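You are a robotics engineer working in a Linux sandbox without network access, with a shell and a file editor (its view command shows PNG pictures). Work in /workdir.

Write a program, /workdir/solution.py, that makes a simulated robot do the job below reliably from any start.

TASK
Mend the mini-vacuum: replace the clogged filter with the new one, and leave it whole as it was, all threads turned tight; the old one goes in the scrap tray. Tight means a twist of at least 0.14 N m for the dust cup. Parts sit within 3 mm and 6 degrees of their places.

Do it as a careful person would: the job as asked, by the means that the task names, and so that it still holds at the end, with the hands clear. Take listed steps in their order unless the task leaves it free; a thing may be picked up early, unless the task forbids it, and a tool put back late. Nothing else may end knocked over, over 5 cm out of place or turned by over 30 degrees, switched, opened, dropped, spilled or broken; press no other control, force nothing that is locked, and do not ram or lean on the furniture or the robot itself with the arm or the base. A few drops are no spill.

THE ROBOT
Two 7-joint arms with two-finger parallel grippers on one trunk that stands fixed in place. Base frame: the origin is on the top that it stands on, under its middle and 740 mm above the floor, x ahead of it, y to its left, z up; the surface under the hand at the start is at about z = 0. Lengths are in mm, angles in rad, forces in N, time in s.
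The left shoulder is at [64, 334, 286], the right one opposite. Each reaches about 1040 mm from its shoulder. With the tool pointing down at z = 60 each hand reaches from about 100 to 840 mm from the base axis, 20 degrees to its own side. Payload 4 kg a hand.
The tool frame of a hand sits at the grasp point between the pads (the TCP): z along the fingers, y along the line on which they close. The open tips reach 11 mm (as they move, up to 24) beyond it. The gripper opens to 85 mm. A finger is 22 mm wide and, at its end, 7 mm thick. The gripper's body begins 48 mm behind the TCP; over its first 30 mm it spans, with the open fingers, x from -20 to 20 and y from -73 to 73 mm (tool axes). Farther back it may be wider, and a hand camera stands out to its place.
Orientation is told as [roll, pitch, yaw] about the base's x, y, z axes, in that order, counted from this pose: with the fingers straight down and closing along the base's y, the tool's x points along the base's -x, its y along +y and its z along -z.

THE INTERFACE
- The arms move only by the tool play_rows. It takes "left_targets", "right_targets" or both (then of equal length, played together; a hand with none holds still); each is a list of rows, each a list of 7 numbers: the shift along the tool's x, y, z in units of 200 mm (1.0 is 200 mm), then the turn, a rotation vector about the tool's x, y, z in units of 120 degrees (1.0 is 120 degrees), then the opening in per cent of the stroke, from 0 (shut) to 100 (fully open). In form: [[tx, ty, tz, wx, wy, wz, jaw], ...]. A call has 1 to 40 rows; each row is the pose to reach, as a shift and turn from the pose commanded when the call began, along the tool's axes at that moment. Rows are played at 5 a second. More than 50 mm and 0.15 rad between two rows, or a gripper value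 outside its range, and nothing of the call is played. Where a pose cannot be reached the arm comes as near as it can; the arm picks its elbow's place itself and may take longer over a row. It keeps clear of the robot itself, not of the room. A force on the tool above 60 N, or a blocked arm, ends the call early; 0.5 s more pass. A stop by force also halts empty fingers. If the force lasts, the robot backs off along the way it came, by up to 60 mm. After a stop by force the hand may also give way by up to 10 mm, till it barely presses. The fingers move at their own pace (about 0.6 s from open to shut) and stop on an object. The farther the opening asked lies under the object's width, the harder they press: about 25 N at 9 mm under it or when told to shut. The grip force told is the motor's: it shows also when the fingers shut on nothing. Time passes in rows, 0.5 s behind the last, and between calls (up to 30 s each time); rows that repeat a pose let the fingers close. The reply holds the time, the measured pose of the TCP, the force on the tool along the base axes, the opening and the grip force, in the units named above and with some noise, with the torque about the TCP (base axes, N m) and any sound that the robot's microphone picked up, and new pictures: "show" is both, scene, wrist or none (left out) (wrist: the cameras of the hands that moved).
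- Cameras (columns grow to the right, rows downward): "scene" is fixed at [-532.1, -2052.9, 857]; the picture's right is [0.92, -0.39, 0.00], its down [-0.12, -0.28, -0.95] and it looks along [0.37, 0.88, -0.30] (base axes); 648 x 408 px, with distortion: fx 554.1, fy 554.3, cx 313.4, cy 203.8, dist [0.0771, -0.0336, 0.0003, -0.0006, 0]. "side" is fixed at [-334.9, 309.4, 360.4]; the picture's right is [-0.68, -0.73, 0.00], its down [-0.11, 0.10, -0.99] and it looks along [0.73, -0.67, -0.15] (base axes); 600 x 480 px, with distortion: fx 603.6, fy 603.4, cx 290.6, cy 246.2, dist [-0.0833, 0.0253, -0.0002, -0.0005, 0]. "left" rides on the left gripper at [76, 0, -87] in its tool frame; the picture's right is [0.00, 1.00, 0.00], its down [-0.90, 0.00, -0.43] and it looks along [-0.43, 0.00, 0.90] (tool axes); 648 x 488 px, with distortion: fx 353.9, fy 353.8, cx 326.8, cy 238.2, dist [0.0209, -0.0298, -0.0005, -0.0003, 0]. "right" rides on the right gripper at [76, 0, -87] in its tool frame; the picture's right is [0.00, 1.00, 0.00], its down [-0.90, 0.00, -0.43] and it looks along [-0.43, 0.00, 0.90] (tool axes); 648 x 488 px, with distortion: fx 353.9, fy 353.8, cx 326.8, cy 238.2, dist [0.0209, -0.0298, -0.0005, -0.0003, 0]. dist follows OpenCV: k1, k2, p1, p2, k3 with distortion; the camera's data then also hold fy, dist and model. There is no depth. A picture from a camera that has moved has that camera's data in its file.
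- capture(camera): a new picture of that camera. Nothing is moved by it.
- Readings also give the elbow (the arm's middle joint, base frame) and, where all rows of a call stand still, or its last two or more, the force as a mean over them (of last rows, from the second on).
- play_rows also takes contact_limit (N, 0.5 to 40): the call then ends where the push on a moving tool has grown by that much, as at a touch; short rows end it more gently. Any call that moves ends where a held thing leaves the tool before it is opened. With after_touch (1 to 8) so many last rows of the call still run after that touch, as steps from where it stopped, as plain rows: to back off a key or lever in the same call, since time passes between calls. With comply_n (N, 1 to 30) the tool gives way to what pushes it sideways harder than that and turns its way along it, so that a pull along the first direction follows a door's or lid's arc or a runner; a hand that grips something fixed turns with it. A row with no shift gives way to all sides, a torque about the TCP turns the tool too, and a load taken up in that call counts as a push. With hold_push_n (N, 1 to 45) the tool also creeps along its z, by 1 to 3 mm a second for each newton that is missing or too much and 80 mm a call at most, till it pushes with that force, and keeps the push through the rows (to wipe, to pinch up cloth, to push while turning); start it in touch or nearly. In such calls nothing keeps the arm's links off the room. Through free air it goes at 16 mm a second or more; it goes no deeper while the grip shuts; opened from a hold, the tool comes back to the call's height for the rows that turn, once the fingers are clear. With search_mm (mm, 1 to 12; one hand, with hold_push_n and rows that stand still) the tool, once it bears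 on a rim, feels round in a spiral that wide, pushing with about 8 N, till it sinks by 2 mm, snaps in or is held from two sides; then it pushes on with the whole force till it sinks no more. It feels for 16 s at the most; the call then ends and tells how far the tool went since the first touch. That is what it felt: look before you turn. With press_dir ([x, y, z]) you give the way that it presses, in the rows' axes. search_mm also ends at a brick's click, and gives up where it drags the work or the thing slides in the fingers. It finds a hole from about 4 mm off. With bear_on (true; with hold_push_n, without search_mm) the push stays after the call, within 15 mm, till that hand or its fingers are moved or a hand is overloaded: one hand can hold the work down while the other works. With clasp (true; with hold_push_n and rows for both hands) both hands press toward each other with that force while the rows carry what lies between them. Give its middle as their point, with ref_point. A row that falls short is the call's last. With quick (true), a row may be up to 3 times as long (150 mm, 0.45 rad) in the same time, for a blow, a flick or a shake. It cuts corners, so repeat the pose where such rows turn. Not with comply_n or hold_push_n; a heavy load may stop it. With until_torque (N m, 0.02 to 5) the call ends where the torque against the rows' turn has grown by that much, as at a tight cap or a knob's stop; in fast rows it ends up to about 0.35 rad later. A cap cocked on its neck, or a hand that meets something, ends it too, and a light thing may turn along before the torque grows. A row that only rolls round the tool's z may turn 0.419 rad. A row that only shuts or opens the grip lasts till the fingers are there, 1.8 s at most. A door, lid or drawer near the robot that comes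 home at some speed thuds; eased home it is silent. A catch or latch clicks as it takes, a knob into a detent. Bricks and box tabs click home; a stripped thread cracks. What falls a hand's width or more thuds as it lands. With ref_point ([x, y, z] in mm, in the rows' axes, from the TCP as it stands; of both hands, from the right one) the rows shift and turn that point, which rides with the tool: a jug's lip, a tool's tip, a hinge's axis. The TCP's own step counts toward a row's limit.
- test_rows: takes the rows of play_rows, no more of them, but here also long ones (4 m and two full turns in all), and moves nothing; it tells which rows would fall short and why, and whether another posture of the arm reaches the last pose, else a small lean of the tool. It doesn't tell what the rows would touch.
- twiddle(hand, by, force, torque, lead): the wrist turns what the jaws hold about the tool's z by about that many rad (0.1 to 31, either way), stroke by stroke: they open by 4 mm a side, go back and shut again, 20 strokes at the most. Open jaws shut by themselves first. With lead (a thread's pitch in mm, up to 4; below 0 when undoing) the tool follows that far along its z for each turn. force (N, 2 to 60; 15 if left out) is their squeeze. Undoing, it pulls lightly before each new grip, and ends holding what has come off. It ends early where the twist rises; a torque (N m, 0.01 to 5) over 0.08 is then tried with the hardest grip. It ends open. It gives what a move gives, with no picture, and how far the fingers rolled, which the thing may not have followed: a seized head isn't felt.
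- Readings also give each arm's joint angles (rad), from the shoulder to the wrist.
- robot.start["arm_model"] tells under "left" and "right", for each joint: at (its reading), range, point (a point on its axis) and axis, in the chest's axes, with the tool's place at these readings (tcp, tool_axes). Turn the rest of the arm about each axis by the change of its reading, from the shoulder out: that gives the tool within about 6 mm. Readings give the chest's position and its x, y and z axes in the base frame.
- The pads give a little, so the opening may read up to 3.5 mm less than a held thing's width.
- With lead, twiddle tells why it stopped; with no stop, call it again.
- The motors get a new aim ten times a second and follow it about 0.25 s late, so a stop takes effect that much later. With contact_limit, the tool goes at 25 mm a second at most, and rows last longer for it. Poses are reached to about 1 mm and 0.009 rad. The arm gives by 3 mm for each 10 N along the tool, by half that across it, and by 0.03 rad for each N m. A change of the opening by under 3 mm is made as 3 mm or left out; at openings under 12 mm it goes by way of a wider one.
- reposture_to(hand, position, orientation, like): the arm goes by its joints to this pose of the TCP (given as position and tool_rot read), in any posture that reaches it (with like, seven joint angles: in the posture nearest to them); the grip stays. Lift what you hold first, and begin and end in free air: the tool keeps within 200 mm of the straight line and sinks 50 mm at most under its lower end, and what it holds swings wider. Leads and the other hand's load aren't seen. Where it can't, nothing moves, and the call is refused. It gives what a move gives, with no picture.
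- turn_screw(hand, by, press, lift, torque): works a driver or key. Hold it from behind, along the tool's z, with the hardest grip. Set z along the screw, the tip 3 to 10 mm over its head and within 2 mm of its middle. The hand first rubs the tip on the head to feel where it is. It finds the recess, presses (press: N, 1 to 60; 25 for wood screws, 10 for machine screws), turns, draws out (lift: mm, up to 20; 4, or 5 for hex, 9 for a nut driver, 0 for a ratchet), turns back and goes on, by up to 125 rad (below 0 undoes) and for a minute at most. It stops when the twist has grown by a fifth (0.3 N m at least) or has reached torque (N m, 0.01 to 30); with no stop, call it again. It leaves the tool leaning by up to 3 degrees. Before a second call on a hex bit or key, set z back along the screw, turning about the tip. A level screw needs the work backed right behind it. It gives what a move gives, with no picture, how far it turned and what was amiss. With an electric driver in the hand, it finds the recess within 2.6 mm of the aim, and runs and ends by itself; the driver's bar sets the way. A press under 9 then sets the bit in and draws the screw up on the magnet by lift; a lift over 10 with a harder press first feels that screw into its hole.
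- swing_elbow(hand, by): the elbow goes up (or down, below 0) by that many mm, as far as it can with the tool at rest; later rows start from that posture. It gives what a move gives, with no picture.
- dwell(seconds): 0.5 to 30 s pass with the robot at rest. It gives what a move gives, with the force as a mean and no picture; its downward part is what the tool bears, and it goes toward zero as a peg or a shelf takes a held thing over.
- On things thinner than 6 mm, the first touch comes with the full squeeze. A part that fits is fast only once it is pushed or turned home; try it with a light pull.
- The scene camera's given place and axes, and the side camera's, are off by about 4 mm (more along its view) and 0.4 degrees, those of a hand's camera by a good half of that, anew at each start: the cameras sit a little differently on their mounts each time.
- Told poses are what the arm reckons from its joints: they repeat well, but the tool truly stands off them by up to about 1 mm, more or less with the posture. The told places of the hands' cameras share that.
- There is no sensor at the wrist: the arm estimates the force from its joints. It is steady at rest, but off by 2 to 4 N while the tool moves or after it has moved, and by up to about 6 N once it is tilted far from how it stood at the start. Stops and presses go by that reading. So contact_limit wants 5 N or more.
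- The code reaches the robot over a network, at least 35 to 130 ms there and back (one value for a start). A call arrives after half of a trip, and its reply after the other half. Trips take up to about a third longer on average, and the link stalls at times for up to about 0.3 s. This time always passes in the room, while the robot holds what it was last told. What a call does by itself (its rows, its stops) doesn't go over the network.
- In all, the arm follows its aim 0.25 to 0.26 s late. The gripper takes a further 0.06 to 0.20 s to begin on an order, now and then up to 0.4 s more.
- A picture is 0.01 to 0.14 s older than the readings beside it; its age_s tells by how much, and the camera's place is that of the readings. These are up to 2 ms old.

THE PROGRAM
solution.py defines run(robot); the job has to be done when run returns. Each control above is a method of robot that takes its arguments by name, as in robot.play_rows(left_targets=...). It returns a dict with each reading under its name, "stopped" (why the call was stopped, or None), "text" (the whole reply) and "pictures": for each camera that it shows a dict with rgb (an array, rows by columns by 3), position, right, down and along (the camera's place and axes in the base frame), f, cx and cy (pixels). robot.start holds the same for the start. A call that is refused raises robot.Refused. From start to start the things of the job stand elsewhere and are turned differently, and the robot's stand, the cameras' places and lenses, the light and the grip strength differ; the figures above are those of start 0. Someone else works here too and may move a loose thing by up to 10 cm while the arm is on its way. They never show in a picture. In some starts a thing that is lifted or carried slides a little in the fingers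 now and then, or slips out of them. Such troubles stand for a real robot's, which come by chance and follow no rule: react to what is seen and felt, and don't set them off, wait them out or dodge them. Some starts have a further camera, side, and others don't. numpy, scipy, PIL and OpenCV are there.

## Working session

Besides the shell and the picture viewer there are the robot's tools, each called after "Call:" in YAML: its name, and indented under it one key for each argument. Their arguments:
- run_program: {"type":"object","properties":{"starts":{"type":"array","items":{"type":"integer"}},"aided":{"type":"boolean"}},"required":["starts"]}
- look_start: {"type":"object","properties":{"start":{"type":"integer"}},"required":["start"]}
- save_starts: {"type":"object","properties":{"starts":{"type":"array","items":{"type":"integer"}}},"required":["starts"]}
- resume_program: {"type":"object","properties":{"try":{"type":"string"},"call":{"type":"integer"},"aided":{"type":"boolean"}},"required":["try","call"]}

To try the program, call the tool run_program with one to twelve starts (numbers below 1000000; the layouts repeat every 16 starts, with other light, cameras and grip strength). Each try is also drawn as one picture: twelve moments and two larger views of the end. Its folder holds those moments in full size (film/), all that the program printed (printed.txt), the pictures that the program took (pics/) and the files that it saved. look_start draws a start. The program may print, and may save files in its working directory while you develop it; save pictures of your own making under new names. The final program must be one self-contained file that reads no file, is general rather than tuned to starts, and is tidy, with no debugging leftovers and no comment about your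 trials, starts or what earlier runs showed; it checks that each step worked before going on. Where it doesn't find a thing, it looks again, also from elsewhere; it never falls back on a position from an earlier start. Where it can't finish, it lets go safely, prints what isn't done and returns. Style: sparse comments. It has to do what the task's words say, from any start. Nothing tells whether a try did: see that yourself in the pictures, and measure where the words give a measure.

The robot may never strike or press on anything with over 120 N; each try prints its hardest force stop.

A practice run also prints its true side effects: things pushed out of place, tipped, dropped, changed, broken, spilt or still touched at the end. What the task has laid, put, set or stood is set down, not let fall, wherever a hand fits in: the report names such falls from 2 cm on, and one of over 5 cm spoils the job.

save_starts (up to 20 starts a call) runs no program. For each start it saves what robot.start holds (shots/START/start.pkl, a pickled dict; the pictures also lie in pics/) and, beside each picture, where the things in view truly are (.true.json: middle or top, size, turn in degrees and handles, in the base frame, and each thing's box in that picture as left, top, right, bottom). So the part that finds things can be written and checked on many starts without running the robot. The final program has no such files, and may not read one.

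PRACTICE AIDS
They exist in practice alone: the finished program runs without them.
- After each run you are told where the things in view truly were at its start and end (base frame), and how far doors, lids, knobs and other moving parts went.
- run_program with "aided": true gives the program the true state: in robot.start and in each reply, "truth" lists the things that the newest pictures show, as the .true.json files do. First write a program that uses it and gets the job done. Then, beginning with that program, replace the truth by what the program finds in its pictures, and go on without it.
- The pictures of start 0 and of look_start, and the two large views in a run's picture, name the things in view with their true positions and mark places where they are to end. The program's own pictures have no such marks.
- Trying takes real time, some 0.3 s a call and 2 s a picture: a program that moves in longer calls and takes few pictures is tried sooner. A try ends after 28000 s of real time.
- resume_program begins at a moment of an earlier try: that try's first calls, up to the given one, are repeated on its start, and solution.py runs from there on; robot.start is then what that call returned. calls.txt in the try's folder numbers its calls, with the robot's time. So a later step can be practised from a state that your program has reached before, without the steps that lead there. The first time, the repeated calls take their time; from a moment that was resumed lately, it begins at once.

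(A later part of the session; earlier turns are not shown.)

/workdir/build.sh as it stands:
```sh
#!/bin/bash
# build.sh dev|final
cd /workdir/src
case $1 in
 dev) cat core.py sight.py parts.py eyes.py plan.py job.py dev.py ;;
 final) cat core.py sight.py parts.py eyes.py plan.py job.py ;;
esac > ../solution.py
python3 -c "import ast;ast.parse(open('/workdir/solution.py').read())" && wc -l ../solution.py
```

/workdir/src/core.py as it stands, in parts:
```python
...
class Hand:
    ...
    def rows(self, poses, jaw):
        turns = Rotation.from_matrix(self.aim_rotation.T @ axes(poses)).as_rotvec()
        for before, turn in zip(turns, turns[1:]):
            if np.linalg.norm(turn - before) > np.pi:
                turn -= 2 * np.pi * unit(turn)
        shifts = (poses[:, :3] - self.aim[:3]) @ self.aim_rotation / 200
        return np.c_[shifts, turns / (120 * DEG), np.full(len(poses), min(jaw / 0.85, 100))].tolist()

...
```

```bash
cd /workdir && cp src/*.py view/src_062/ && ./build.sh final && cp solution.py view/solution_063.py && grep -n "open(\|import\|truth\|#" solution.py | head -50; python3 -m pyflakes solution.py 2>&1 | head
```

```text
1783 ../solution.py
6:from contextlib import suppress
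7:from dataclasses import dataclass
8:from itertools import product
10:import cv2
11:import numpy as np
12:from scipy.optimize import least_squares
13:from scipy.spatial.transform import Rotation
306:# Hue as log(r/g) and log(b/g) with its leeway, then the range of brightness; the bare table is (0, 0) and 1.
463:        # An end face that looks sideways takes its hue from the table.
1129:# Fingers that shut further would catch a slipping cup by its nozzle and pull that off.
1131:# On the filter's cap the sleeve tips toward the camera more readily than away from it.
1133:# The way of the sleeve's mouth over the filter's cap: offset toward its low side, height and lean.
1144:    # ---- moving
1206:    # ---- looking
1335:        # With the height settled, one view tells the place better.
1339:    # ---- the left hand
1379:    # ---- the right hand
1470:        # A cup that has reached the neck may have caught its thread; lifted, it would take the motor unit along.
1537:                # Begun at this heading, the thread's fixed length ends with the nozzle pointing as it did.
1634:    # ---- the thread
1725:    # ---- the job
python3.13: No module named pyflakes
```

Call:
run_program:
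  starts: [665,666,667,668,669,670,671,672,673,674,675,676]

```text
start 665: the program ran to its end; ended at 433 s after 229 calls; force stops 0; side effects: none; picture: runs/063_start665/film.png
truly, at the start (base frame, mm): vacuum motor unit middle [230.0, -200.0, 69.0], turned -90.0 degrees; new filter middle [309.0, -181.0, 30.0], turned -3.0 degrees; dust cup middle [230.0, -200.0, 168.0], turned -90.0 degrees; crevice nozzle middle [230.0, -200.0, 227.0], turned -90.0 degrees; scrap top [278.0, -350.0, 4.0], turned -124.0 degrees; green spray head middle [385.0, 9.0, 56.0], turned -90.0 degrees; blue spray head middle [310.0, 9.0, 56.0], turned -90.0 degrees; vacuum leaflet middle [546.0, -221.0, 133.0], turned -91.0 degrees; yellow spray head middle [235.0, 9.0, 56.0], turned -90.0 degrees; mophead leaflet middle [339.0, -660.0, 133.0], turned -90.0 degrees; peg board middle [310.0, 5.0, 26.0], turned -90.0 degrees; scrap tray middle [278.0, -350.0, 15.0], turned -124.0 degrees; swivel post middle [120.0, -450.0, 28.0], turned 0.0 degrees; sprayer leaflet middle [569.0, 250.0, 133.0], turned -90.0 degrees
truly, at the end (base frame, mm): vacuum motor unit middle [229.0, -199.0, 69.0], turned -89.0 degrees; new filter middle [230.0, -199.0, 140.0], turned -19.0 degrees; dust cup middle [229.0, -199.0, 168.0], turned -91.0 degrees; crevice nozzle middle [229.0, -199.0, 227.0], turned -91.0 degrees; clogged filter middle [277.0, -350.0, 34.0], turned -138.0 degrees; scrap top [278.0, -350.0, 4.0], turned -124.0 degrees; sprayer leaflet middle [569.0, 250.0, 133.0], turned -90.0 degrees; yellow spray head middle [235.0, 9.0, 56.0], turned -90.0 degrees; dosing cup middle [155.0, -5.0, 28.0], turned -90.0 degrees; blue spray head middle [310.0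, 9.0, 56.0], turned -90.0 degrees; scrap tray middle [278.0, -350.0, 15.0], turned -124.0 degrees; green spray head middle [385.0, 9.0, 56.0], turned -90.0 degrees; green screw collar middle [155.0, 70.0, 18.0], turned -90.0 degrees; peg board middle [310.0, 5.0, 26.0], turned -90.0 degrees; swivel post middle [120.0, -450.0, 28.0], turned 0.0 degrees
Done: the new filter is in, the dust cup is tight and the old filter is in the scrap tray.

start 666: the program ran to its end; ended at 412 s after 227 calls; force stops 0; side effects: none; picture: runs/063_start666/film.png
truly, at the start (base frame, mm): vacuum motor unit middle [330.0, -300.0, 69.0], turned -90.0 degrees; new filter middle [332.0, -404.0, 30.0], turned 163.0 degrees; dust cup middle [330.0, -300.0, 168.0], turned -90.0 degrees; crevice nozzle middle [330.0, -300.0, 227.0], turned -90.0 degrees; blue spray head middle [410.0, -91.0, 56.0], turned -90.0 degrees; yellow spray head middle [335.0, -91.0, 56.0], turned -90.0 degrees; green spray head middle [485.0, -91.0, 56.0], turned -90.0 degrees; swivel post middle [220.0, -550.0, 28.0], turned 0.0 degrees; mophead leaflet middle [439.0, -760.0, 133.0], turned -90.0 degrees; scrap tray middle [184.0, -433.0, 15.0], turned -106.0 degrees; cloth gripper middle [140.0, -550.0, 8.0], turned -90.0 degrees; peg board middle [410.0, -95.0, 26.0], turned -90.0 degrees; dosing cup middle [255.0, -105.0, 28.0], turned -90.0 degrees; green screw collar middle [255.0, -30.0, 18.0], turned -90.0 degrees
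truly, at the end (base frame, mm): vacuum motor unit middle [331.0, -300.0, 69.0], turned -90.0 degrees; new filter middle [331.0, -300.0, 140.0], turned -143.0 degrees; dust cup middle [331.0, -300.0, 168.0], turned -90.0 degrees; crevice nozzle middle [331.0, -300.0, 227.0], turned -90.0 degrees; clogged filter middle [184.0, -432.0, 34.0], turned -132.0 degrees; scrap top [184.0, -433.0, 4.0], turned -106.0 degrees; yellow spray head middle [335.0, -91.0, 56.0], turned -90.0 degrees; blue spray head middle [410.0, -91.0, 56.0], turned -90.0 degrees; dosing cup middle [255.0, -105.0, 28.0], turned -90.0 degrees; sprayer leaflet middle [669.0, 150.0, 133.0], turned -90.0 degrees; green spray head middle [485.0, -91.0, 56.0], turned -90.0 degrees; green screw collar middle [255.0, -30.0, 18.0], turned -90.0 degrees; peg board middle [410.0, -95.0, 26.0], turned -90.0 degrees; scrap tray middle [184.0, -433.0, 15.0], turned -106.0 degrees; yellow bottle middle [500.0, 360.0, 61.0], turned -90.0 degrees; green bottle middle [420.0, 360.0, 61.0], turned -90.0 degrees
Done: the new filter is in, the dust cup is tight and the old filter is in the scrap tray.

start 667: the program ran to its end; ended at 434 s after 235 calls; force stops 0; side effects: none; picture: runs/063_start667/film.png
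truly, at the start (base frame, mm): vacuum motor unit middle [330.0, -250.0, 69.0], turned -90.0 degrees; new filter middle [172.0, -246.0, 30.0], turned 139.0 degrees; dust cup middle [330.0, -250.0, 168.0], turned -90.0 degrees; crevice nozzle middle [330.0, -250.0, 227.0], turned -90.0 degrees; scrap top [283.0, -381.0, 4.0], turned -100.0 degrees; mophead leaflet middle [439.0, -710.0, 133.0], turned -90.0 degrees; green spray head middle [485.0, -41.0, 56.0], turned -90.0 degrees; blue spray head middle [410.0, -41.0, 56.0], turned -90.0 degrees; yellow spray head middle [335.0, -41.0, 56.0], turned -90.0 degrees; peg board middle [410.0, -45.0, 26.0], turned -90.0 degrees; swivel post middle [220.0, -500.0, 28.0], turned 0.0 degrees; mop frame middle [190.0, -695.0, 24.0], turned -90.0 degrees; light switch rocker middle [785.0, -700.0, 453.0], turned to 7.0 degrees (shut -7.0, open 7.0); dosing cup middle [255.0, -55.0, 28.0], turned -90.0 degrees; sprayer leaflet middle [669.0, 200.0, 133.0], turned -90.0 degrees; scrap tray middle [283.0, -381.0, 15.0], turned -100.0 degrees
truly, at the end (base frame, mm): vacuum motor unit middle [330.0, -249.0, 69.0], turned -92.0 degrees; new filter middle [330.0, -249.0, 140.0], turned 114.0 degrees; dust cup middle [330.0, -249.0, 168.0], turned -92.0 degrees; crevice nozzle middle [330.0, -249.0, 227.0], turned -92.0 degrees; clogged filter middle [282.0, -381.0, 34.0], turned -120.0 degrees; scrap top [283.0, -381.0, 4.0], turned -100.0 degrees; yellow spray head middle [335.0, -41.0, 56.0], turned -90.0 degrees; sprayer leaflet middle [669.0, 200.0, 133.0], turned -90.0 degrees; blue spray head middle [410.0, -41.0, 56.0], turned -90.0 degrees; dosing cup middle [255.0, -55.0, 28.0], turned -90.0 degrees; scrap tray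 middle [283.0, -381.0, 15.0], turned -100.0 degrees; green spray head middle [485.0, -41.0, 56.0], turned -90.0 degrees; green screw collar middle [255.0, 20.0, 18.0], turned -90.0 degrees; peg board middle [410.0, -45.0, 26.0], turned -90.0 degrees; yellow bottle middle [500.0, 410.0, 61.0], turned -90.0 degrees
truly, parts that move: light switch rocker turns from -7 (shut) to 7 (open) degrees: 7 at the start, 7 to 7 on the way, 7 at the end
Done: the new filter is in, the dust cup is tight and the old filter is in the scrap tray.

start 668: the program ran to its end; ended at 421 s after 231 calls; force stops 0; side effects: none; picture: runs/063_start668/film.png
truly, at the start (base frame, mm): vacuum motor unit middle [330.0, -200.0, 69.0], turned -90.0 degrees; new filter middle [189.0, -360.0, 30.0], turned -156.0 degrees; dust cup middle [330.0, -200.0, 168.0], turned -90.0 degrees; crevice nozzle middle [330.0, -200.0, 227.0], turned -90.0 degrees; scrap top [299.0, -335.0, 4.0], turned -98.0 degrees; mophead leaflet middle [439.0, -660.0, 133.0], turned -90.0 degrees; blue spray head middle [410.0, 9.0, 56.0], turned -90.0 degrees; yellow spray head middle [335.0, 9.0, 56.0], turned -90.0 degrees; green spray head middle [485.0, 9.0, 56.0], turned -90.0 degrees; swivel post middle [220.0, -450.0, 28.0], turned 0.0 degrees; scrap tray middle [299.0, -335.0, 15.0], turned -98.0 degrees; dosing cup middle [255.0, -5.0, 28.0], turned -90.0 degrees; peg board middle [410.0, 5.0, 26.0], turned -90.0 degrees
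truly, at the end (base frame, mm): vacuum motor unit middle [330.0, -201.0, 69.0], turned -90.0 degrees; new filter middle [330.0, -201.0, 140.0], turned -123.0 degrees; dust cup middle [330.0, -201.0, 168.0], turned -91.0 degrees; crevice nozzle middle [330.0, -201.0, 227.0], turned -91.0 degrees; clogged filter middle [314.0, -337.0, 34.0], turned -121.0 degrees; scrap top [299.0, -335.0, 4.0], turned -98.0 degrees; yellow spray head middle [335.0, 9.0, 56.0], turned -90.0 degrees; sprayer leaflet middle [669.0, 250.0, 133.0], turned -90.0 degrees; blue spray head middle [410.0, 9.0, 56.0], turned -90.0 degrees; dosing cup middle [255.0, -5.0, 28.0], turned -90.0 degrees; scrap tray middle [299.0, -335.0, 15.0], turned -98.0 degrees; green spray head middle [485.0, 9.0, 56.0], turned -90.0 degrees; green screw collar middle [255.0, 70.0, 18.0], turned -90.0 degrees; peg board middle [410.0, 5.0, 26.0], turned -90.0 degrees
Done: the new filter is in, the dust cup is tight and the old filter is in the scrap tray.

start 669: the program ran to its end; ended at 433 s after 232 calls; force stops 0; side effects: none; picture: runs/063_start669/film.png
truly, at the start (base frame, mm): vacuum motor unit middle [280.0, -250.0, 69.0], turned -90.0 degrees; new filter middle [340.0, -195.0, 30.0], turned -22.0 degrees; dust cup middle [280.0, -250.0, 168.0], turned -90.0 degrees; crevice nozzle middle [280.0, -250.0, 227.0], turned -90.0 degrees; scrap top [411.0, -343.0, 4.0], turned -88.0 degrees; green spray head middle [435.0, -41.0, 56.0], turned -90.0 degrees; blue spray head middle [360.0, -41.0, 56.0], turned -90.0 degrees; yellow spray head middle [285.0, -41.0, 56.0], turned -90.0 degrees; peg board middle [360.0, -45.0, 26.0], turned -90.0 degrees; vacuum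 leaflet middle [597.0, -267.0, 133.0], turned -89.0 degrees; sprayer leaflet middle [619.0, 200.0, 133.0], turned -90.0 degrees; swivel post middle [170.0, -500.0, 28.0], turned 0.0 degrees; mophead leaflet middle [389.0, -710.0, 133.0], turned -90.0 degrees; scrap tray middle [411.0, -343.0, 15.0], turned -88.0 degrees
truly, at the end (base frame, mm): vacuum motor unit middle [280.0, -249.0, 69.0], turned -93.0 degrees; new filter middle [279.0, -250.0, 140.0], turned -13.0 degrees; dust cup middle [280.0, -249.0, 168.0], turned -94.0 degrees; crevice nozzle middle [280.0, -249.0, 227.0], turned -94.0 degrees; clogged filter middle [410.0, -343.0, 34.0], turned -133.0 degrees; scrap top [411.0, -343.0, 4.0], turned -88.0 degrees; yellow spray head middle [285.0, -41.0, 56.0], turned -90.0 degrees; sprayer leaflet middle [619.0, 200.0, 133.0], turned -90.0 degrees; blue spray head middle [360.0, -41.0, 56.0], turned -90.0 degrees; dosing cup middle [205.0, -55.0, 28.0], turned -90.0 degrees; green spray head middle [435.0, -41.0, 56.0], turned -90.0 degrees; green screw collar middle [205.0, 20.0, 18.0], turned -90.0 degrees; peg board middle [360.0, -45.0, 26.0], turned -90.0 degrees; scrap tray middle [411.0, -343.0, 15.0], turned -88.0 degrees
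Done: the new filter is in, the dust cup is tight and the old filter is in the scrap tray.

start 670: the program ran to its end; ended at 413 s after 230 calls; force stops 0; side effects: none; picture: runs/063_start670/film.png
truly, at the start (base frame, mm): vacuum motor unit middle [230.0, -200.0, 69.0], turned -90.0 degrees; new filter middle [102.0, -176.0, 30.0], turned -139.0 degrees; dust cup middle [230.0, -200.0, 168.0], turned -90.0 degrees; crevice nozzle middle [230.0, -200.0, 227.0], turned -90.0 degrees; scrap top [254.0, -326.0, 4.0], turned 166.0 degrees; green spray head middle [385.0, 9.0, 56.0], turned -90.0 degrees; blue spray head middle [310.0, 9.0, 56.0], turned -90.0 degrees; light switch rocker middle [685.0, -650.0, 453.0], turned to 7.0 degrees (shut -7.0, open 7.0); yellow spray head middle [235.0, 9.0, 56.0], turned -90.0 degrees; vacuum leaflet middle [558.0, -307.0, 133.0], turned -93.0 degrees; mophead leaflet middle [339.0, -660.0, 133.0], turned -90.0 degrees; scrap tray middle [254.0, -326.0, 15.0], turned 166.0 degrees; peg board middle [310.0, 5.0, 26.0], turned -90.0 degrees
truly, at the end (base frame, mm): vacuum motor unit middle [231.0, -200.0, 69.0], turned -90.0 degrees; new filter middle [230.0, -200.0, 140.0], turned 179.0 degrees; dust cup middle [231.0, -200.0, 168.0], turned -90.0 degrees; crevice nozzle middle [231.0, -200.0, 227.0], turned -90.0 degrees; clogged filter middle [255.0, -326.0, 34.0], turned -78.0 degrees; scrap top [254.0, -326.0, 4.0], turned 166.0 degrees; sprayer leaflet middle [569.0, 250.0, 133.0], turned -90.0 degrees; yellow spray head middle [235.0, 9.0, 56.0], turned -90.0 degrees; dosing cup middle [155.0, -5.0, 28.0], turned -90.0 degrees; blue spray head middle [310.0, 9.0, 56.0],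 turned -90.0 degrees; scrap tray middle [254.0, -326.0, 15.0], turned 166.0 degrees; green spray head middle [385.0, 9.0, 56.0], turned -90.0 degrees; green screw collar middle [155.0, 70.0, 18.0], turned -90.0 degrees; peg board middle [310.0, 5.0, 26.0], turned -90.0 degrees
truly, parts that move: light switch rocker turns from -7 (shut) to 7 (open) degrees: 7 at the start, 7 to 7 on the way, 7 at the end
Done: the new filter is in, the dust cup is tight and the old filter is in the scrap tray.

start 671: the program ran to its end; ended at 430 s after 231 calls; force stops 0; side effects: none; picture: runs/063_start671/film.png
truly, at the start (base frame, mm): vacuum motor unit middle [280.0, -200.0, 69.0], turned -90.0 degrees; new filter middle [159.0, -286.0, 30.0], turned 150.0 degrees; dust cup middle [280.0, -200.0, 168.0], turned -90.0 degrees; crevice nozzle middle [280.0, -200.0, 227.0], turned -90.0 degrees; scrap top [376.0, -353.0, 4.0], turned -67.0 degrees; mophead leaflet middle [389.0, -660.0, 133.0], turned -90.0 degrees; scrap tray middle [376.0, -353.0, 15.0], turned -67.0 degrees; blue spray head middle [360.0, 9.0, 56.0], turned -90.0 degrees; green spray head middle [435.0, 9.0, 56.0], turned -90.0 degrees; swivel post middle [170.0, -450.0, 28.0], turned 0.0 degrees; yellow spray head middle [285.0, 9.0, 56.0], turned -90.0 degrees; vacuum leaflet middle [608.0, -228.0, 133.0], turned -90.0 degrees; light switch rocker middle [735.0, -650.0, 453.0], turned to 7.0 degrees (shut -7.0, open 7.0); peg board middle [360.0, 5.0, 26.0], turned -90.0 degrees; cloth gripper middle [90.0, -450.0, 8.0], turned -90.0 degrees
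truly, at the end (base frame, mm): vacuum motor unit middle [280.0, -199.0, 69.0], turned -90.0 degrees; new filter middle [280.0, -199.0, 140.0], turned -168.0 degrees; dust cup middle [280.0, -199.0, 168.0], turned -90.0 degrees; crevice nozzle middle [280.0, -199.0, 227.0], turned -90.0 degrees; clogged filter middle [377.0, -353.0, 34.0], turned -121.0 degrees; scrap top [376.0, -353.0, 4.0], turned -67.0 degrees; yellow spray head middle [285.0, 9.0, 56.0], turned -90.0 degrees; sprayer leaflet middle [619.0, 250.0, 133.0], turned -90.0 degrees; dosing cup middle [205.0, -5.0, 28.0], turned -90.0 degrees; blue spray head middle [360.0, 9.0, 56.0], turned -90.0 degrees; green spray head middle [435.0, 9.0, 56.0], turned -90.0 degrees; green screw collar middle [205.0, 70.0, 18.0], turned -90.0 degrees; peg board middle [360.0, 5.0, 26.0], turned -90.0 degrees; scrap tray middle [376.0, -353.0, 15.0], turned -67.0 degrees
truly, parts that move: light switch rocker turns from -7 (shut) to 7 (open) degrees: 7 at the start, 7 to 7 on the way, 7 at the end
Done: the new filter is in, the dust cup is tight and the old filter is in the scrap tray.

start 672: the program ran to its end; ended at 417 s after 229 calls; force stops 0; side effects: none; picture: runs/063_start672/film.png
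truly, at the start (base frame, mm): vacuum motor unit middle [230.0, -200.0, 69.0], turned -90.0 degrees; new filter middle [144.0, -363.0, 30.0], turned -21.0 degrees; dust cup middle [230.0, -200.0, 168.0], turned -90.0 degrees; crevice nozzle middle [230.0, -200.0, 227.0], turned -90.0 degrees; scrap top [274.0, -344.0, 4.0], turned -104.0 degrees; light switch rocker middle [685.0, -650.0, 453.0], turned to 7.0 degrees (shut -7.0, open 7.0); green spray head middle [385.0, 9.0, 56.0], turned -90.0 degrees; mophead leaflet middle [339.0, -660.0, 133.0], turned -90.0 degrees; blue spray head middle [310.0, 9.0, 56.0], turned -90.0 degrees; vacuum leaflet middle [564.0, -239.0, 133.0], turned -90.0 degrees; yellow spray head middle [235.0, 9.0, 56.0], turned -90.0 degrees; peg board middle [310.0, 5.0, 26.0], turned -90.0 degrees; sprayer leaflet middle [569.0, 250.0, 133.0], turned -90.0 degrees; scrap tray middle [274.0, -344.0, 15.0], turned -104.0 degrees
truly, at the end (base frame, mm): vacuum motor unit middle [229.0, -200.0, 69.0], turned -90.0 degrees; new filter middle [229.0, -199.0, 140.0], turned 33.0 degrees; dust cup middle [229.0, -200.0, 168.0], turned -91.0 degrees; crevice nozzle middle [229.0, -200.0, 227.0], turned -91.0 degrees; clogged filter middle [276.0, -342.0, 34.0], turned -124.0 degrees; scrap top [274.0, -344.0, 4.0], turned -104.0 degrees; sprayer leaflet middle [569.0, 250.0, 133.0], turned -90.0 degrees; yellow spray head middle [235.0, 9.0, 56.0], turned -90.0 degrees; dosing cup middle [155.0, -5.0, 28.0], turned -90.0 degrees; blue spray head middle [310.0, 9.0, 56.0], turned -90.0 degrees; scrap tray middle [274.0, -344.0, 15.0], turned -104.0 degrees; green spray head middle [385.0, 9.0, 56.0], turned -90.0 degrees; green screw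 collar middle [155.0, 70.0, 18.0], turned -90.0 degrees; peg board middle [310.0, 5.0, 26.0], turned -90.0 degrees
truly, parts that move: light switch rocker turns from -7 (shut) to 7 (open) degrees: 7 at the start, 7 to 7 on the way, 7 at the end
Done: the new filter is in, the dust cup is tight and the old filter is in the scrap tray.

start 673: the program ran to its end; ended at 411 s after 230 calls; force stops 0; side effects: none; picture: runs/063_start673/film.png
truly, at the start (base frame, mm): vacuum motor unit middle [280.0, -200.0, 69.0], turned -90.0 degrees; new filter middle [310.0, -81.0, 30.0], turned -118.0 degrees; dust cup middle [280.0, -200.0, 168.0], turned -90.0 degrees; crevice nozzle middle [280.0, -200.0, 227.0], turned -90.0 degrees; scrap top [249.0, -329.0, 4.0], turned -89.0 degrees; green spray head middle [435.0, 9.0, 56.0], turned -90.0 degrees; blue spray head middle [360.0, 9.0, 56.0], turned -90.0 degrees; vacuum leaflet middle [605.0, -192.0, 133.0], turned -90.0 degrees; yellow spray head middle [285.0, 9.0, 56.0], turned -90.0 degrees; mophead leaflet middle [389.0, -660.0, 133.0], turned -90.0 degrees; light switch rocker middle [735.0, -650.0, 453.0], turned to 7.0 degrees (shut -7.0, open 7.0); peg board middle [360.0, 5.0, 26.0], turned -90.0 degrees; scrap tray middle [249.0, -329.0, 15.0], turned -89.0 degrees; sprayer leaflet middle [619.0, 250.0, 133.0], turned -90.0 degrees; swivel post middle [170.0, -450.0, 28.0], turned 0.0 degrees
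truly, at the end (base frame, mm): vacuum motor unit middle [280.0, -200.0, 69.0], turned -90.0 degrees; new filter middle [279.0, -200.0, 140.0], turned -179.0 degrees; dust cup middle [280.0, -200.0, 168.0], turned -88.0 degrees; crevice nozzle middle [280.0, -200.0, 227.0], turned -88.0 degrees; clogged filter middle [250.0, -328.0, 34.0], turned -102.0 degrees; scrap top [249.0, -329.0, 4.0], turned -89.0 degrees; yellow spray head middle [285.0, 9.0, 56.0], turned -90.0 degrees; sprayer leaflet middle [619.0, 250.0, 133.0], turned -90.0 degrees; dosing cup middle [205.0, -5.0, 28.0], turned -90.0 degrees; blue spray head middle [360.0, 9.0, 56.0], turned -90.0 degrees; scrap tray middle [249.0, -329.0, 15.0], turned -89.0 degrees; green spray head middle [435.0, 9.0, 56.0], turned -90.0 degrees; green screw collar middle [205.0, 70.0, 18.0], turned -90.0 degrees; peg board middle [360.0, 5.0, 26.0], turned -90.0 degrees
truly, parts that move: light switch rocker turns from -7 (shut) to 7 (open) degrees: 7 at the start, 7 to 7 on the way, 7 at the end
Done: the new filter is in, the dust cup is tight and the old filter is in the scrap tray.

start 674: the program ran to its end; ended at 400 s after 225 calls; force stops 0; side effects: none; picture: runs/063_start674/film.png
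truly, at the start (base frame, mm): vacuum motor unit middle [230.0, -200.0, 69.0], turned -90.0 degrees; new filter middle [188.0, -134.0, 30.0], turned 31.0 degrees; dust cup middle [230.0, -200.0, 168.0], turned -90.0 degrees; crevice nozzle middle [230.0, -200.0, 227.0], turned -90.0 degrees; scrap top [229.0, -348.0, 4.0], turned -94.0 degrees; light switch rocker middle [685.0, -650.0, 453.0], turned to 7.0 degrees (shut -7.0, open 7.0); mophead leaflet middle [339.0, -660.0, 133.0], turned -90.0 degrees; green spray head middle [385.0, 9.0, 56.0], turned -90.0 degrees; blue spray head middle [310.0, 9.0, 56.0], turned -90.0 degrees; yellow spray head middle [235.0, 9.0, 56.0], turned -90.0 degrees; scrap tray middle [229.0, -348.0, 15.0], turned -94.0 degrees; vacuum leaflet middle [560.0, -232.0, 133.0], turned -90.0 degrees; peg board middle [310.0, 5.0, 26.0], turned -90.0 degrees
truly, at the end (base frame, mm): vacuum motor unit middle [229.0, -199.0, 69.0], turned -91.0 degrees; new filter middle [229.0, -199.0, 140.0], turned -30.0 degrees; dust cup middle [229.0, -199.0, 168.0], turned -91.0 degrees; crevice nozzle middle [229.0, -199.0, 227.0], turned -91.0 degrees; clogged filter middle [229.0, -348.0, 34.0], turned -156.0 degrees; scrap top [229.0, -348.0, 4.0], turned -94.0 degrees; sprayer leaflet middle [569.0, 250.0, 133.0], turned -90.0 degrees; yellow spray head middle [235.0, 9.0, 56.0], turned -90.0 degrees; dosing cup middle [155.0, -5.0, 28.0], turned -90.0 degrees; blue spray head middle [310.0, 9.0, 56.0], turned -90.0 degrees; scrap tray middle [229.0, -348.0, 15.0], turned -94.0 degrees; green spray head middle [385.0, 9.0, 56.0], turned -90.0 degrees; green screw collar middle [155.0, 70.0, 18.0], turned -90.0 degrees; peg board middle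 [310.0, 5.0, 26.0], turned -90.0 degrees; swivel post middle [120.0, -450.0, 28.0], turned 0.0 degrees
truly, parts that move: light switch rocker turns from -7 (shut) to 7 (open) degrees: 7 at the start, 7 to 7 on the way, 7 at the end
Done: the new filter is in, the dust cup is tight and the old filter is in the scrap tray.

start 675: the program ran to its end; ended at 411 s after 226 calls; force stops 0; side effects: none; picture: runs/063_start675/film.png
truly, at the start (base frame, mm): vacuum motor unit middle [230.0, -200.0, 69.0], turned -90.0 degrees; new filter middle [155.0, -143.0, 30.0], turned 159.0 degrees; dust cup middle [230.0, -200.0, 168.0], turned -90.0 degrees; crevice nozzle middle [230.0, -200.0, 227.0], turned -90.0 degrees; scrap top [279.0, -344.0, 4.0], turned -59.0 degrees; light switch rocker middle [685.0, -650.0, 453.0], turned to 7.0 degrees (shut -7.0, open 7.0); mophead leaflet middle [339.0, -660.0, 133.0], turned -90.0 degrees; green spray head middle [385.0, 9.0, 56.0], turned -90.0 degrees; blue spray head middle [310.0, 9.0, 56.0], turned -90.0 degrees; yellow spray head middle [235.0, 9.0, 56.0], turned -90.0 degrees; scrap tray middle [279.0, -344.0, 15.0], turned -59.0 degrees; vacuum leaflet middle [556.0, -226.0, 133.0], turned -92.0 degrees; peg board middle [310.0, 5.0, 26.0], turned -90.0 degrees
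truly, at the end (base frame, mm): vacuum motor unit middle [231.0, -201.0, 69.0], turned -89.0 degrees; new filter middle [231.0, -200.0, 140.0], turned 82.0 degrees; dust cup middle [231.0, -201.0, 168.0], turned -89.0 degrees; crevice nozzle middle [231.0, -201.0, 227.0], turned -89.0 degrees; clogged filter middle [279.0, -343.0, 34.0], turned -119.0 degrees; scrap top [279.0, -344.0, 4.0], turned -59.0 degrees; sprayer leaflet middle [569.0, 250.0, 133.0], turned -90.0 degrees; yellow spray head middle [235.0, 9.0, 56.0], turned -90.0 degrees; dosing cup middle [155.0, -5.0, 28.0], turned -90.0 degrees; blue spray head middle [310.0, 9.0, 56.0], turned -90.0 degrees; scrap tray middle [279.0, -344.0, 15.0], turned -59.0 degrees; green spray head middle [385.0, 9.0, 56.0], turned -90.0 degrees; green screw collar middle [155.0, 70.0, 18.0], turned -90.0 degrees; peg board middle [310.0, 5.0, 26.0], turned -90.0 degrees; swivel post middle [120.0, -450.0, 28.0], turned 0.0 degrees
truly, parts that move: light switch rocker turns from -7 (shut) to 7 (open) degrees: 7 at the start, 7 to 7 on the way, 7 at the end
Done: the new filter is in, the dust cup is tight and the old filter is in the scrap tray.

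start 676: the program ran to its end; ended at 399 s after 226 calls; force stops 0; side effects: none; picture: runs/063_start676/film.png
truly, at the start (base frame, mm): vacuum motor unit middle [280.0, -200.0, 69.0], turned -90.0 degrees; new filter middle [184.0, -147.0, 30.0], turned 19.0 degrees; dust cup middle [280.0, -200.0, 168.0], turned -90.0 degrees; crevice nozzle middle [280.0, -200.0, 227.0], turned -90.0 degrees; scrap top [230.0, -332.0, 4.0], turned -114.0 degrees; mophead leaflet middle [389.0, -660.0, 133.0], turned -90.0 degrees; green spray head middle [435.0, 9.0, 56.0], turned -90.0 degrees; blue spray head middle [360.0, 9.0, 56.0], turned -90.0 degrees; yellow spray head middle [285.0, 9.0, 56.0], turned -90.0 degrees; vacuum leaflet middle [585.0, -197.0, 133.0], turned -93.0 degrees; peg board middle [360.0, 5.0, 26.0], turned -90.0 degrees; swivel post middle [170.0, -450.0, 28.0], turned 0.0 degrees; light switch rocker middle [735.0, -650.0, 453.0], turned to 7.0 degrees (shut -7.0, open 7.0); scrap tray middle [230.0, -332.0, 15.0], turned -114.0 degrees; mop frame middle [140.0, -645.0, 24.0], turned -90.0 degrees; sprayer leaflet middle [619.0, 250.0, 133.0], turned -90.0 degrees
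truly, at the end (base frame, mm): vacuum motor unit middle [280.0, -200.0, 69.0], turned -91.0 degrees; dust cup middle [280.0, -200.0, 168.0], turned -90.0 degrees; crevice nozzle middle [280.0, -200.0, 227.0], turned -90.0 degrees; clogged filter middle [230.0, -331.0, 34.0], turned -139.0 degrees; scrap top [230.0, -332.0, 4.0], turned -114.0 degrees; yellow spray head middle [285.0, 9.0, 56.0], turned -90.0 degrees; sprayer leaflet middle [619.0, 250.0, 133.0], turned -90.0 degrees; dosing cup middle [205.0, -5.0, 28.0], turned -90.0 degrees; blue spray head middle [360.0, 9.0, 56.0], turned -90.0 degrees; scrap tray middle [230.0, -332.0, 15.0], turned -114.0 degrees; green spray head middle [435.0, 9.0, 56.0], turned -90.0 degrees; green screw collar middle [205.0, 70.0, 18.0], turned -90.0 degrees; peg board middle [360.0, 5.0, 26.0], turned -90.0 degrees
truly, parts that move: light switch rocker turns from -7 (shut) to 7 (open) degrees: 7 at the start, 7 to 7 on the way, 7 at the end
Done: the new filter is in, the dust cup is tight and the old filter is in the scrap tray.
```

View /workdir/runs/063_start676/film.png

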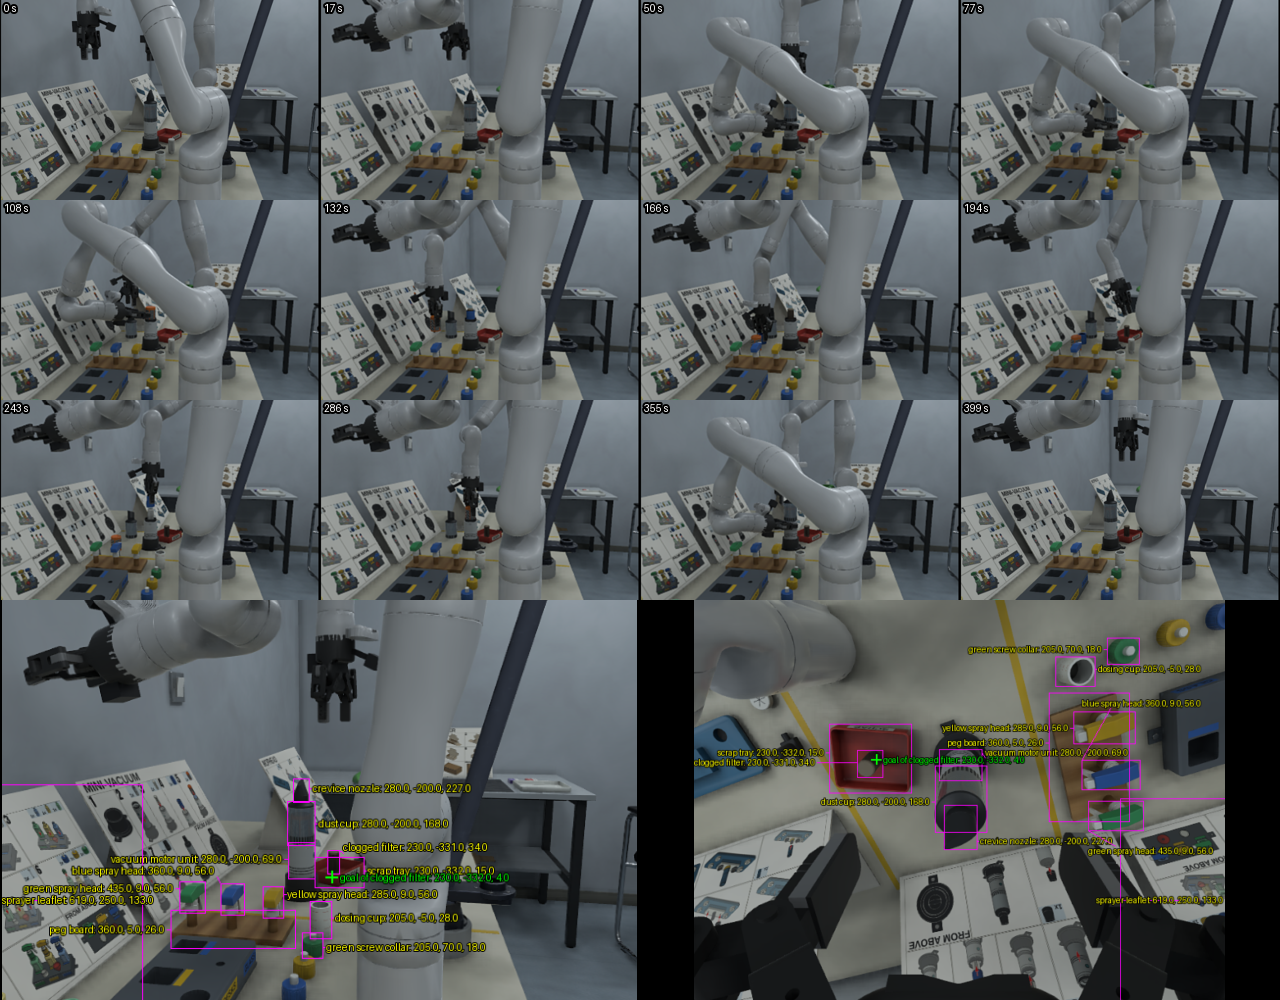

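```bash
cd /workdir; ls runs/063_start676 runs/063_start676/pics | head -70 | tr '\n' ' '; for s in $(seq 665 676); do echo -n "$s: "; cat runs/063_start$s/printed.txt | tr '\n' '|' | cut -c1-200; echo; done; head -c 600 runs/063_start676/calls.txt
```

```text
runs/063_start676: calls.txt film film.png pics printed.txt solution.py  runs/063_start676/pics: 000_left.json 000_left.png 000_right.json 000_right.png 000_scene.json 000_scene.png 000_side.json 000_side.png 008_right.json 008_right.png 012_right.json 012_right.png 015_right.json 015_right.png 019_right.json 019_right.png 022_right.json 022_right.png 026_right.json 026_right.png 029_right.json 029_right.png 038_right.json 038_right.png 041_right.json 041_right.png 054_right.json 054_right.png 058_right.json 058_right.png 064_right.json 064_right.png 073_right.json 073_right.png 075_right.json 075_right.png 081_right.json 081_right.png 085_right.json 085_right.png 091_right.json 091_right.png 094_right.json 094_right.png 097_right.json 097_right.png 103_right.json 103_right.png 106_right.json 106_right.png 112_right.json 112_right.png 115_right.json 115_right.png 118_right.json 118_right.png 123_right.json 123_right.png 127_right.json 127_right.png 133_right.json 665: Done: the new filter is in, the dust cup is tight and the old filter is in the scrap tray.|

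666: Done: the new filter is in, the dust cup is tight and the old filter is in the scrap tray.|

667: Done: the new filter is in, the dust cup is tight and the old filter is in the scrap tray.|

668: Done: the new filter is in, the dust cup is tight and the old filter is in the scrap tray.|

669: Done: the new filter is in, the dust cup is tight and the old filter is in the scrap tray.|

670: Done: the new filter is in, the dust cup is tight and the old filter is in the scrap tray.|

671: Done: the new filter is in, the dust cup is tight and the old filter is in the scrap tray.|

672: Done: the new filter is in, the dust cup is tight and the old filter is in the scrap tray.|

673: Done: the new filter is in, the dust cup is tight and the old filter is in the scrap tray.|

674: Done: the new filter is in, the dust cup is tight and the old filter is in the scrap tray.|

675: Done: the new filter is in, the dust cup is tight and the old filter is in the scrap tray.|

676: Done: the new filter is in, the dust cup is tight and the old filter is in the scrap tray.|

1 0.1 s test_rows
2 5.3 s play_rows
3 10.7 s reposture_to
4 10.8 s test_rows
5 13.3 s play_rows
6 13.4 s capture
7 13.4 s test_rows
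8 16.6 s play_rows
9 16.7 s capture
10 16.8 s test_rows
11 20.0 s play_rows
12 20.0 s capture
13 20.1 s test_rows
14 23.3 s play_rows
15 23.3 s capture
16 26.6 s test_rows
17 27.9 s play_rows
18 28.0 s capture
19 28.1 s test_rows
20 32.1 s play_rows
21 32.1 s capture
22 32.2 s test_rows
23 36.2 s play_rows
24 36.2 s capture
25 41.5 s test_rows
26 46.3 s play_rows
27 49.8 s play_rows
28 51.5 s play_rows
29 51.6 s test_rows
30 52.8 s play_rows
31 52.9 s capture
32 5
```

```bash
cd /workdir && cat > /tmp/m.py <<'E'
import sys,glob,cv2,numpy as np
run=sys.argv[1]; rows=[]
for d in sorted(glob.glob(f'runs/{run}_start*')):
    p=[x for x in sorted(glob.glob(d+'/pics/*_right.png')) if '/000_' not in x]
    print(d,len(p),end='; ')
    rows.append((d,p))
d,p=rows[-1]
ims=[cv2.putText(cv2.resize(cv2.imread(x),(216,163)),str(i-len(p)),(3,14),0,.5,(0,255,255),1) for i,x in list(enumerate(p))[-30:]]
cv2.imwrite('view/a.png',np.vstack([np.hstack(ims[i:i+6]) for i in range(0,30,6)]))
E
python3 /tmp/m.py 063
```

```text
runs/063_start665 54; runs/063_start666 54; runs/063_start667 57; runs/063_start668 54; runs/063_start669 54; runs/063_start670 54; runs/063_start671 54; runs/063_start672 54; runs/063_start673 54; runs/063_start674 54; runs/063_start675 54; runs/063_start676 54; 
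```

View /workdir/view/a.png

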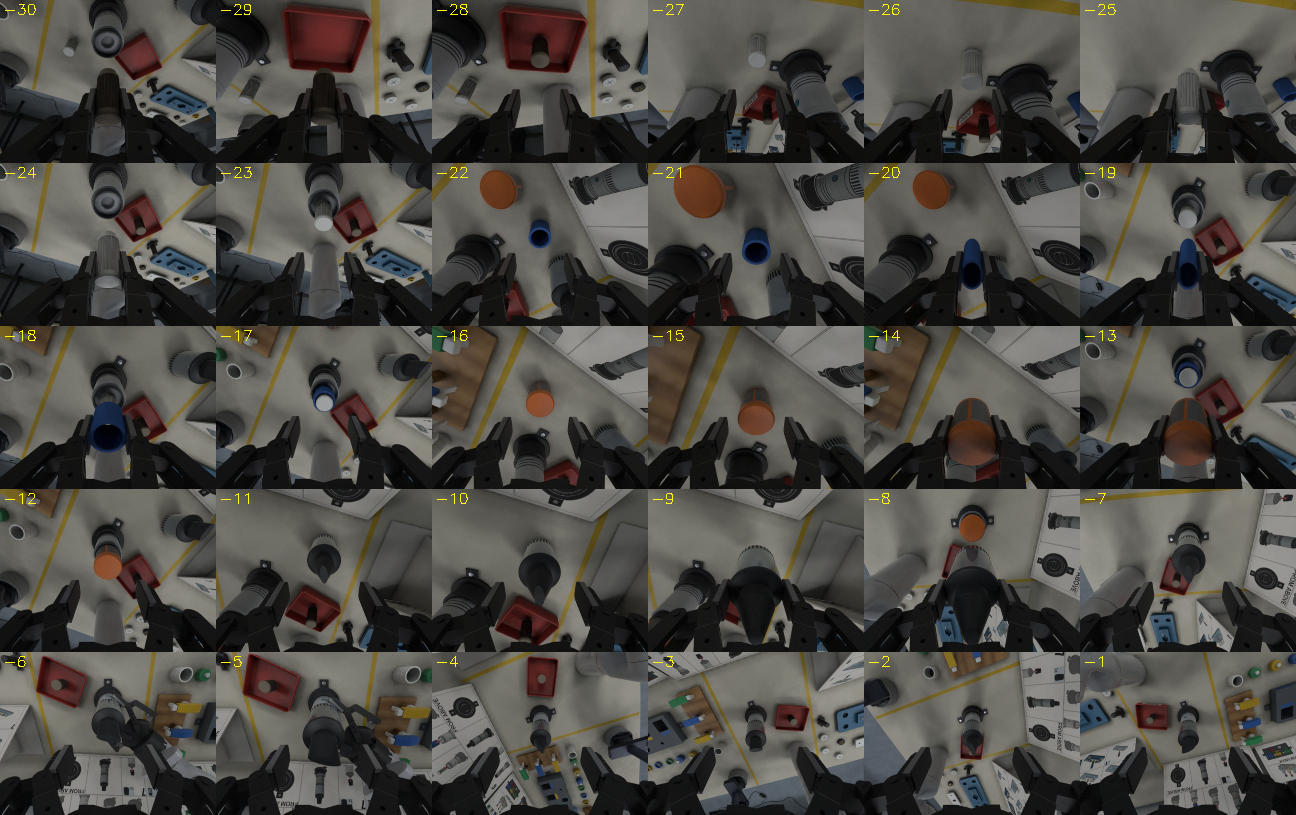

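```bash
cd /workdir && cat > /tmp/m.py <<'E'
import sys,glob,cv2,numpy as np
run=sys.argv[1]; rows=[]
for d in sorted(glob.glob(f'runs/{run}_start*')):
    p=[x for x in sorted(glob.glob(d+'/pics/*_right.png')) if '/000_' not in x]
    rows.append(np.hstack([cv2.putText(cv2.resize(cv2.imread(p[i])[20:340,164:484],(160,160)),f'{d[-3:]} {i}',(3,14),0,.45,(0,255,255),1) for i in (-24,-19,-13,-8)]))
rows+= [0*rows[0]]*(12-len(rows))
cv2.imwrite('view/a.png',np.hstack([np.vstack(rows[:6]),np.vstack(rows[6:])]))
E
python3 /tmp/m.py 063
```

```text
(no output)
```

View /workdir/view/a.png

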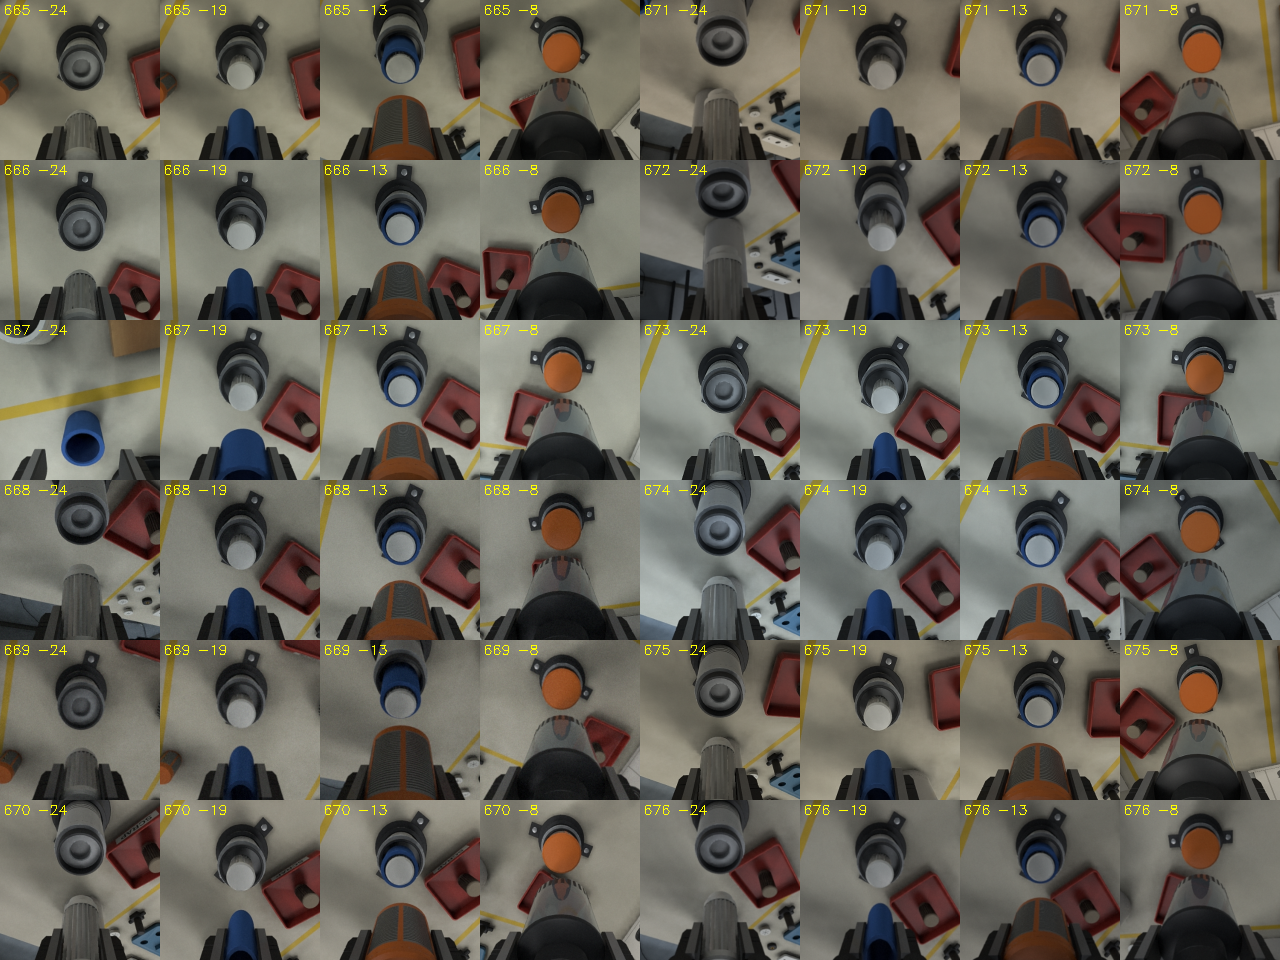

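```bash
cd /workdir; cmp solution.py view/solution_063.py
```

```text
(no output)
```

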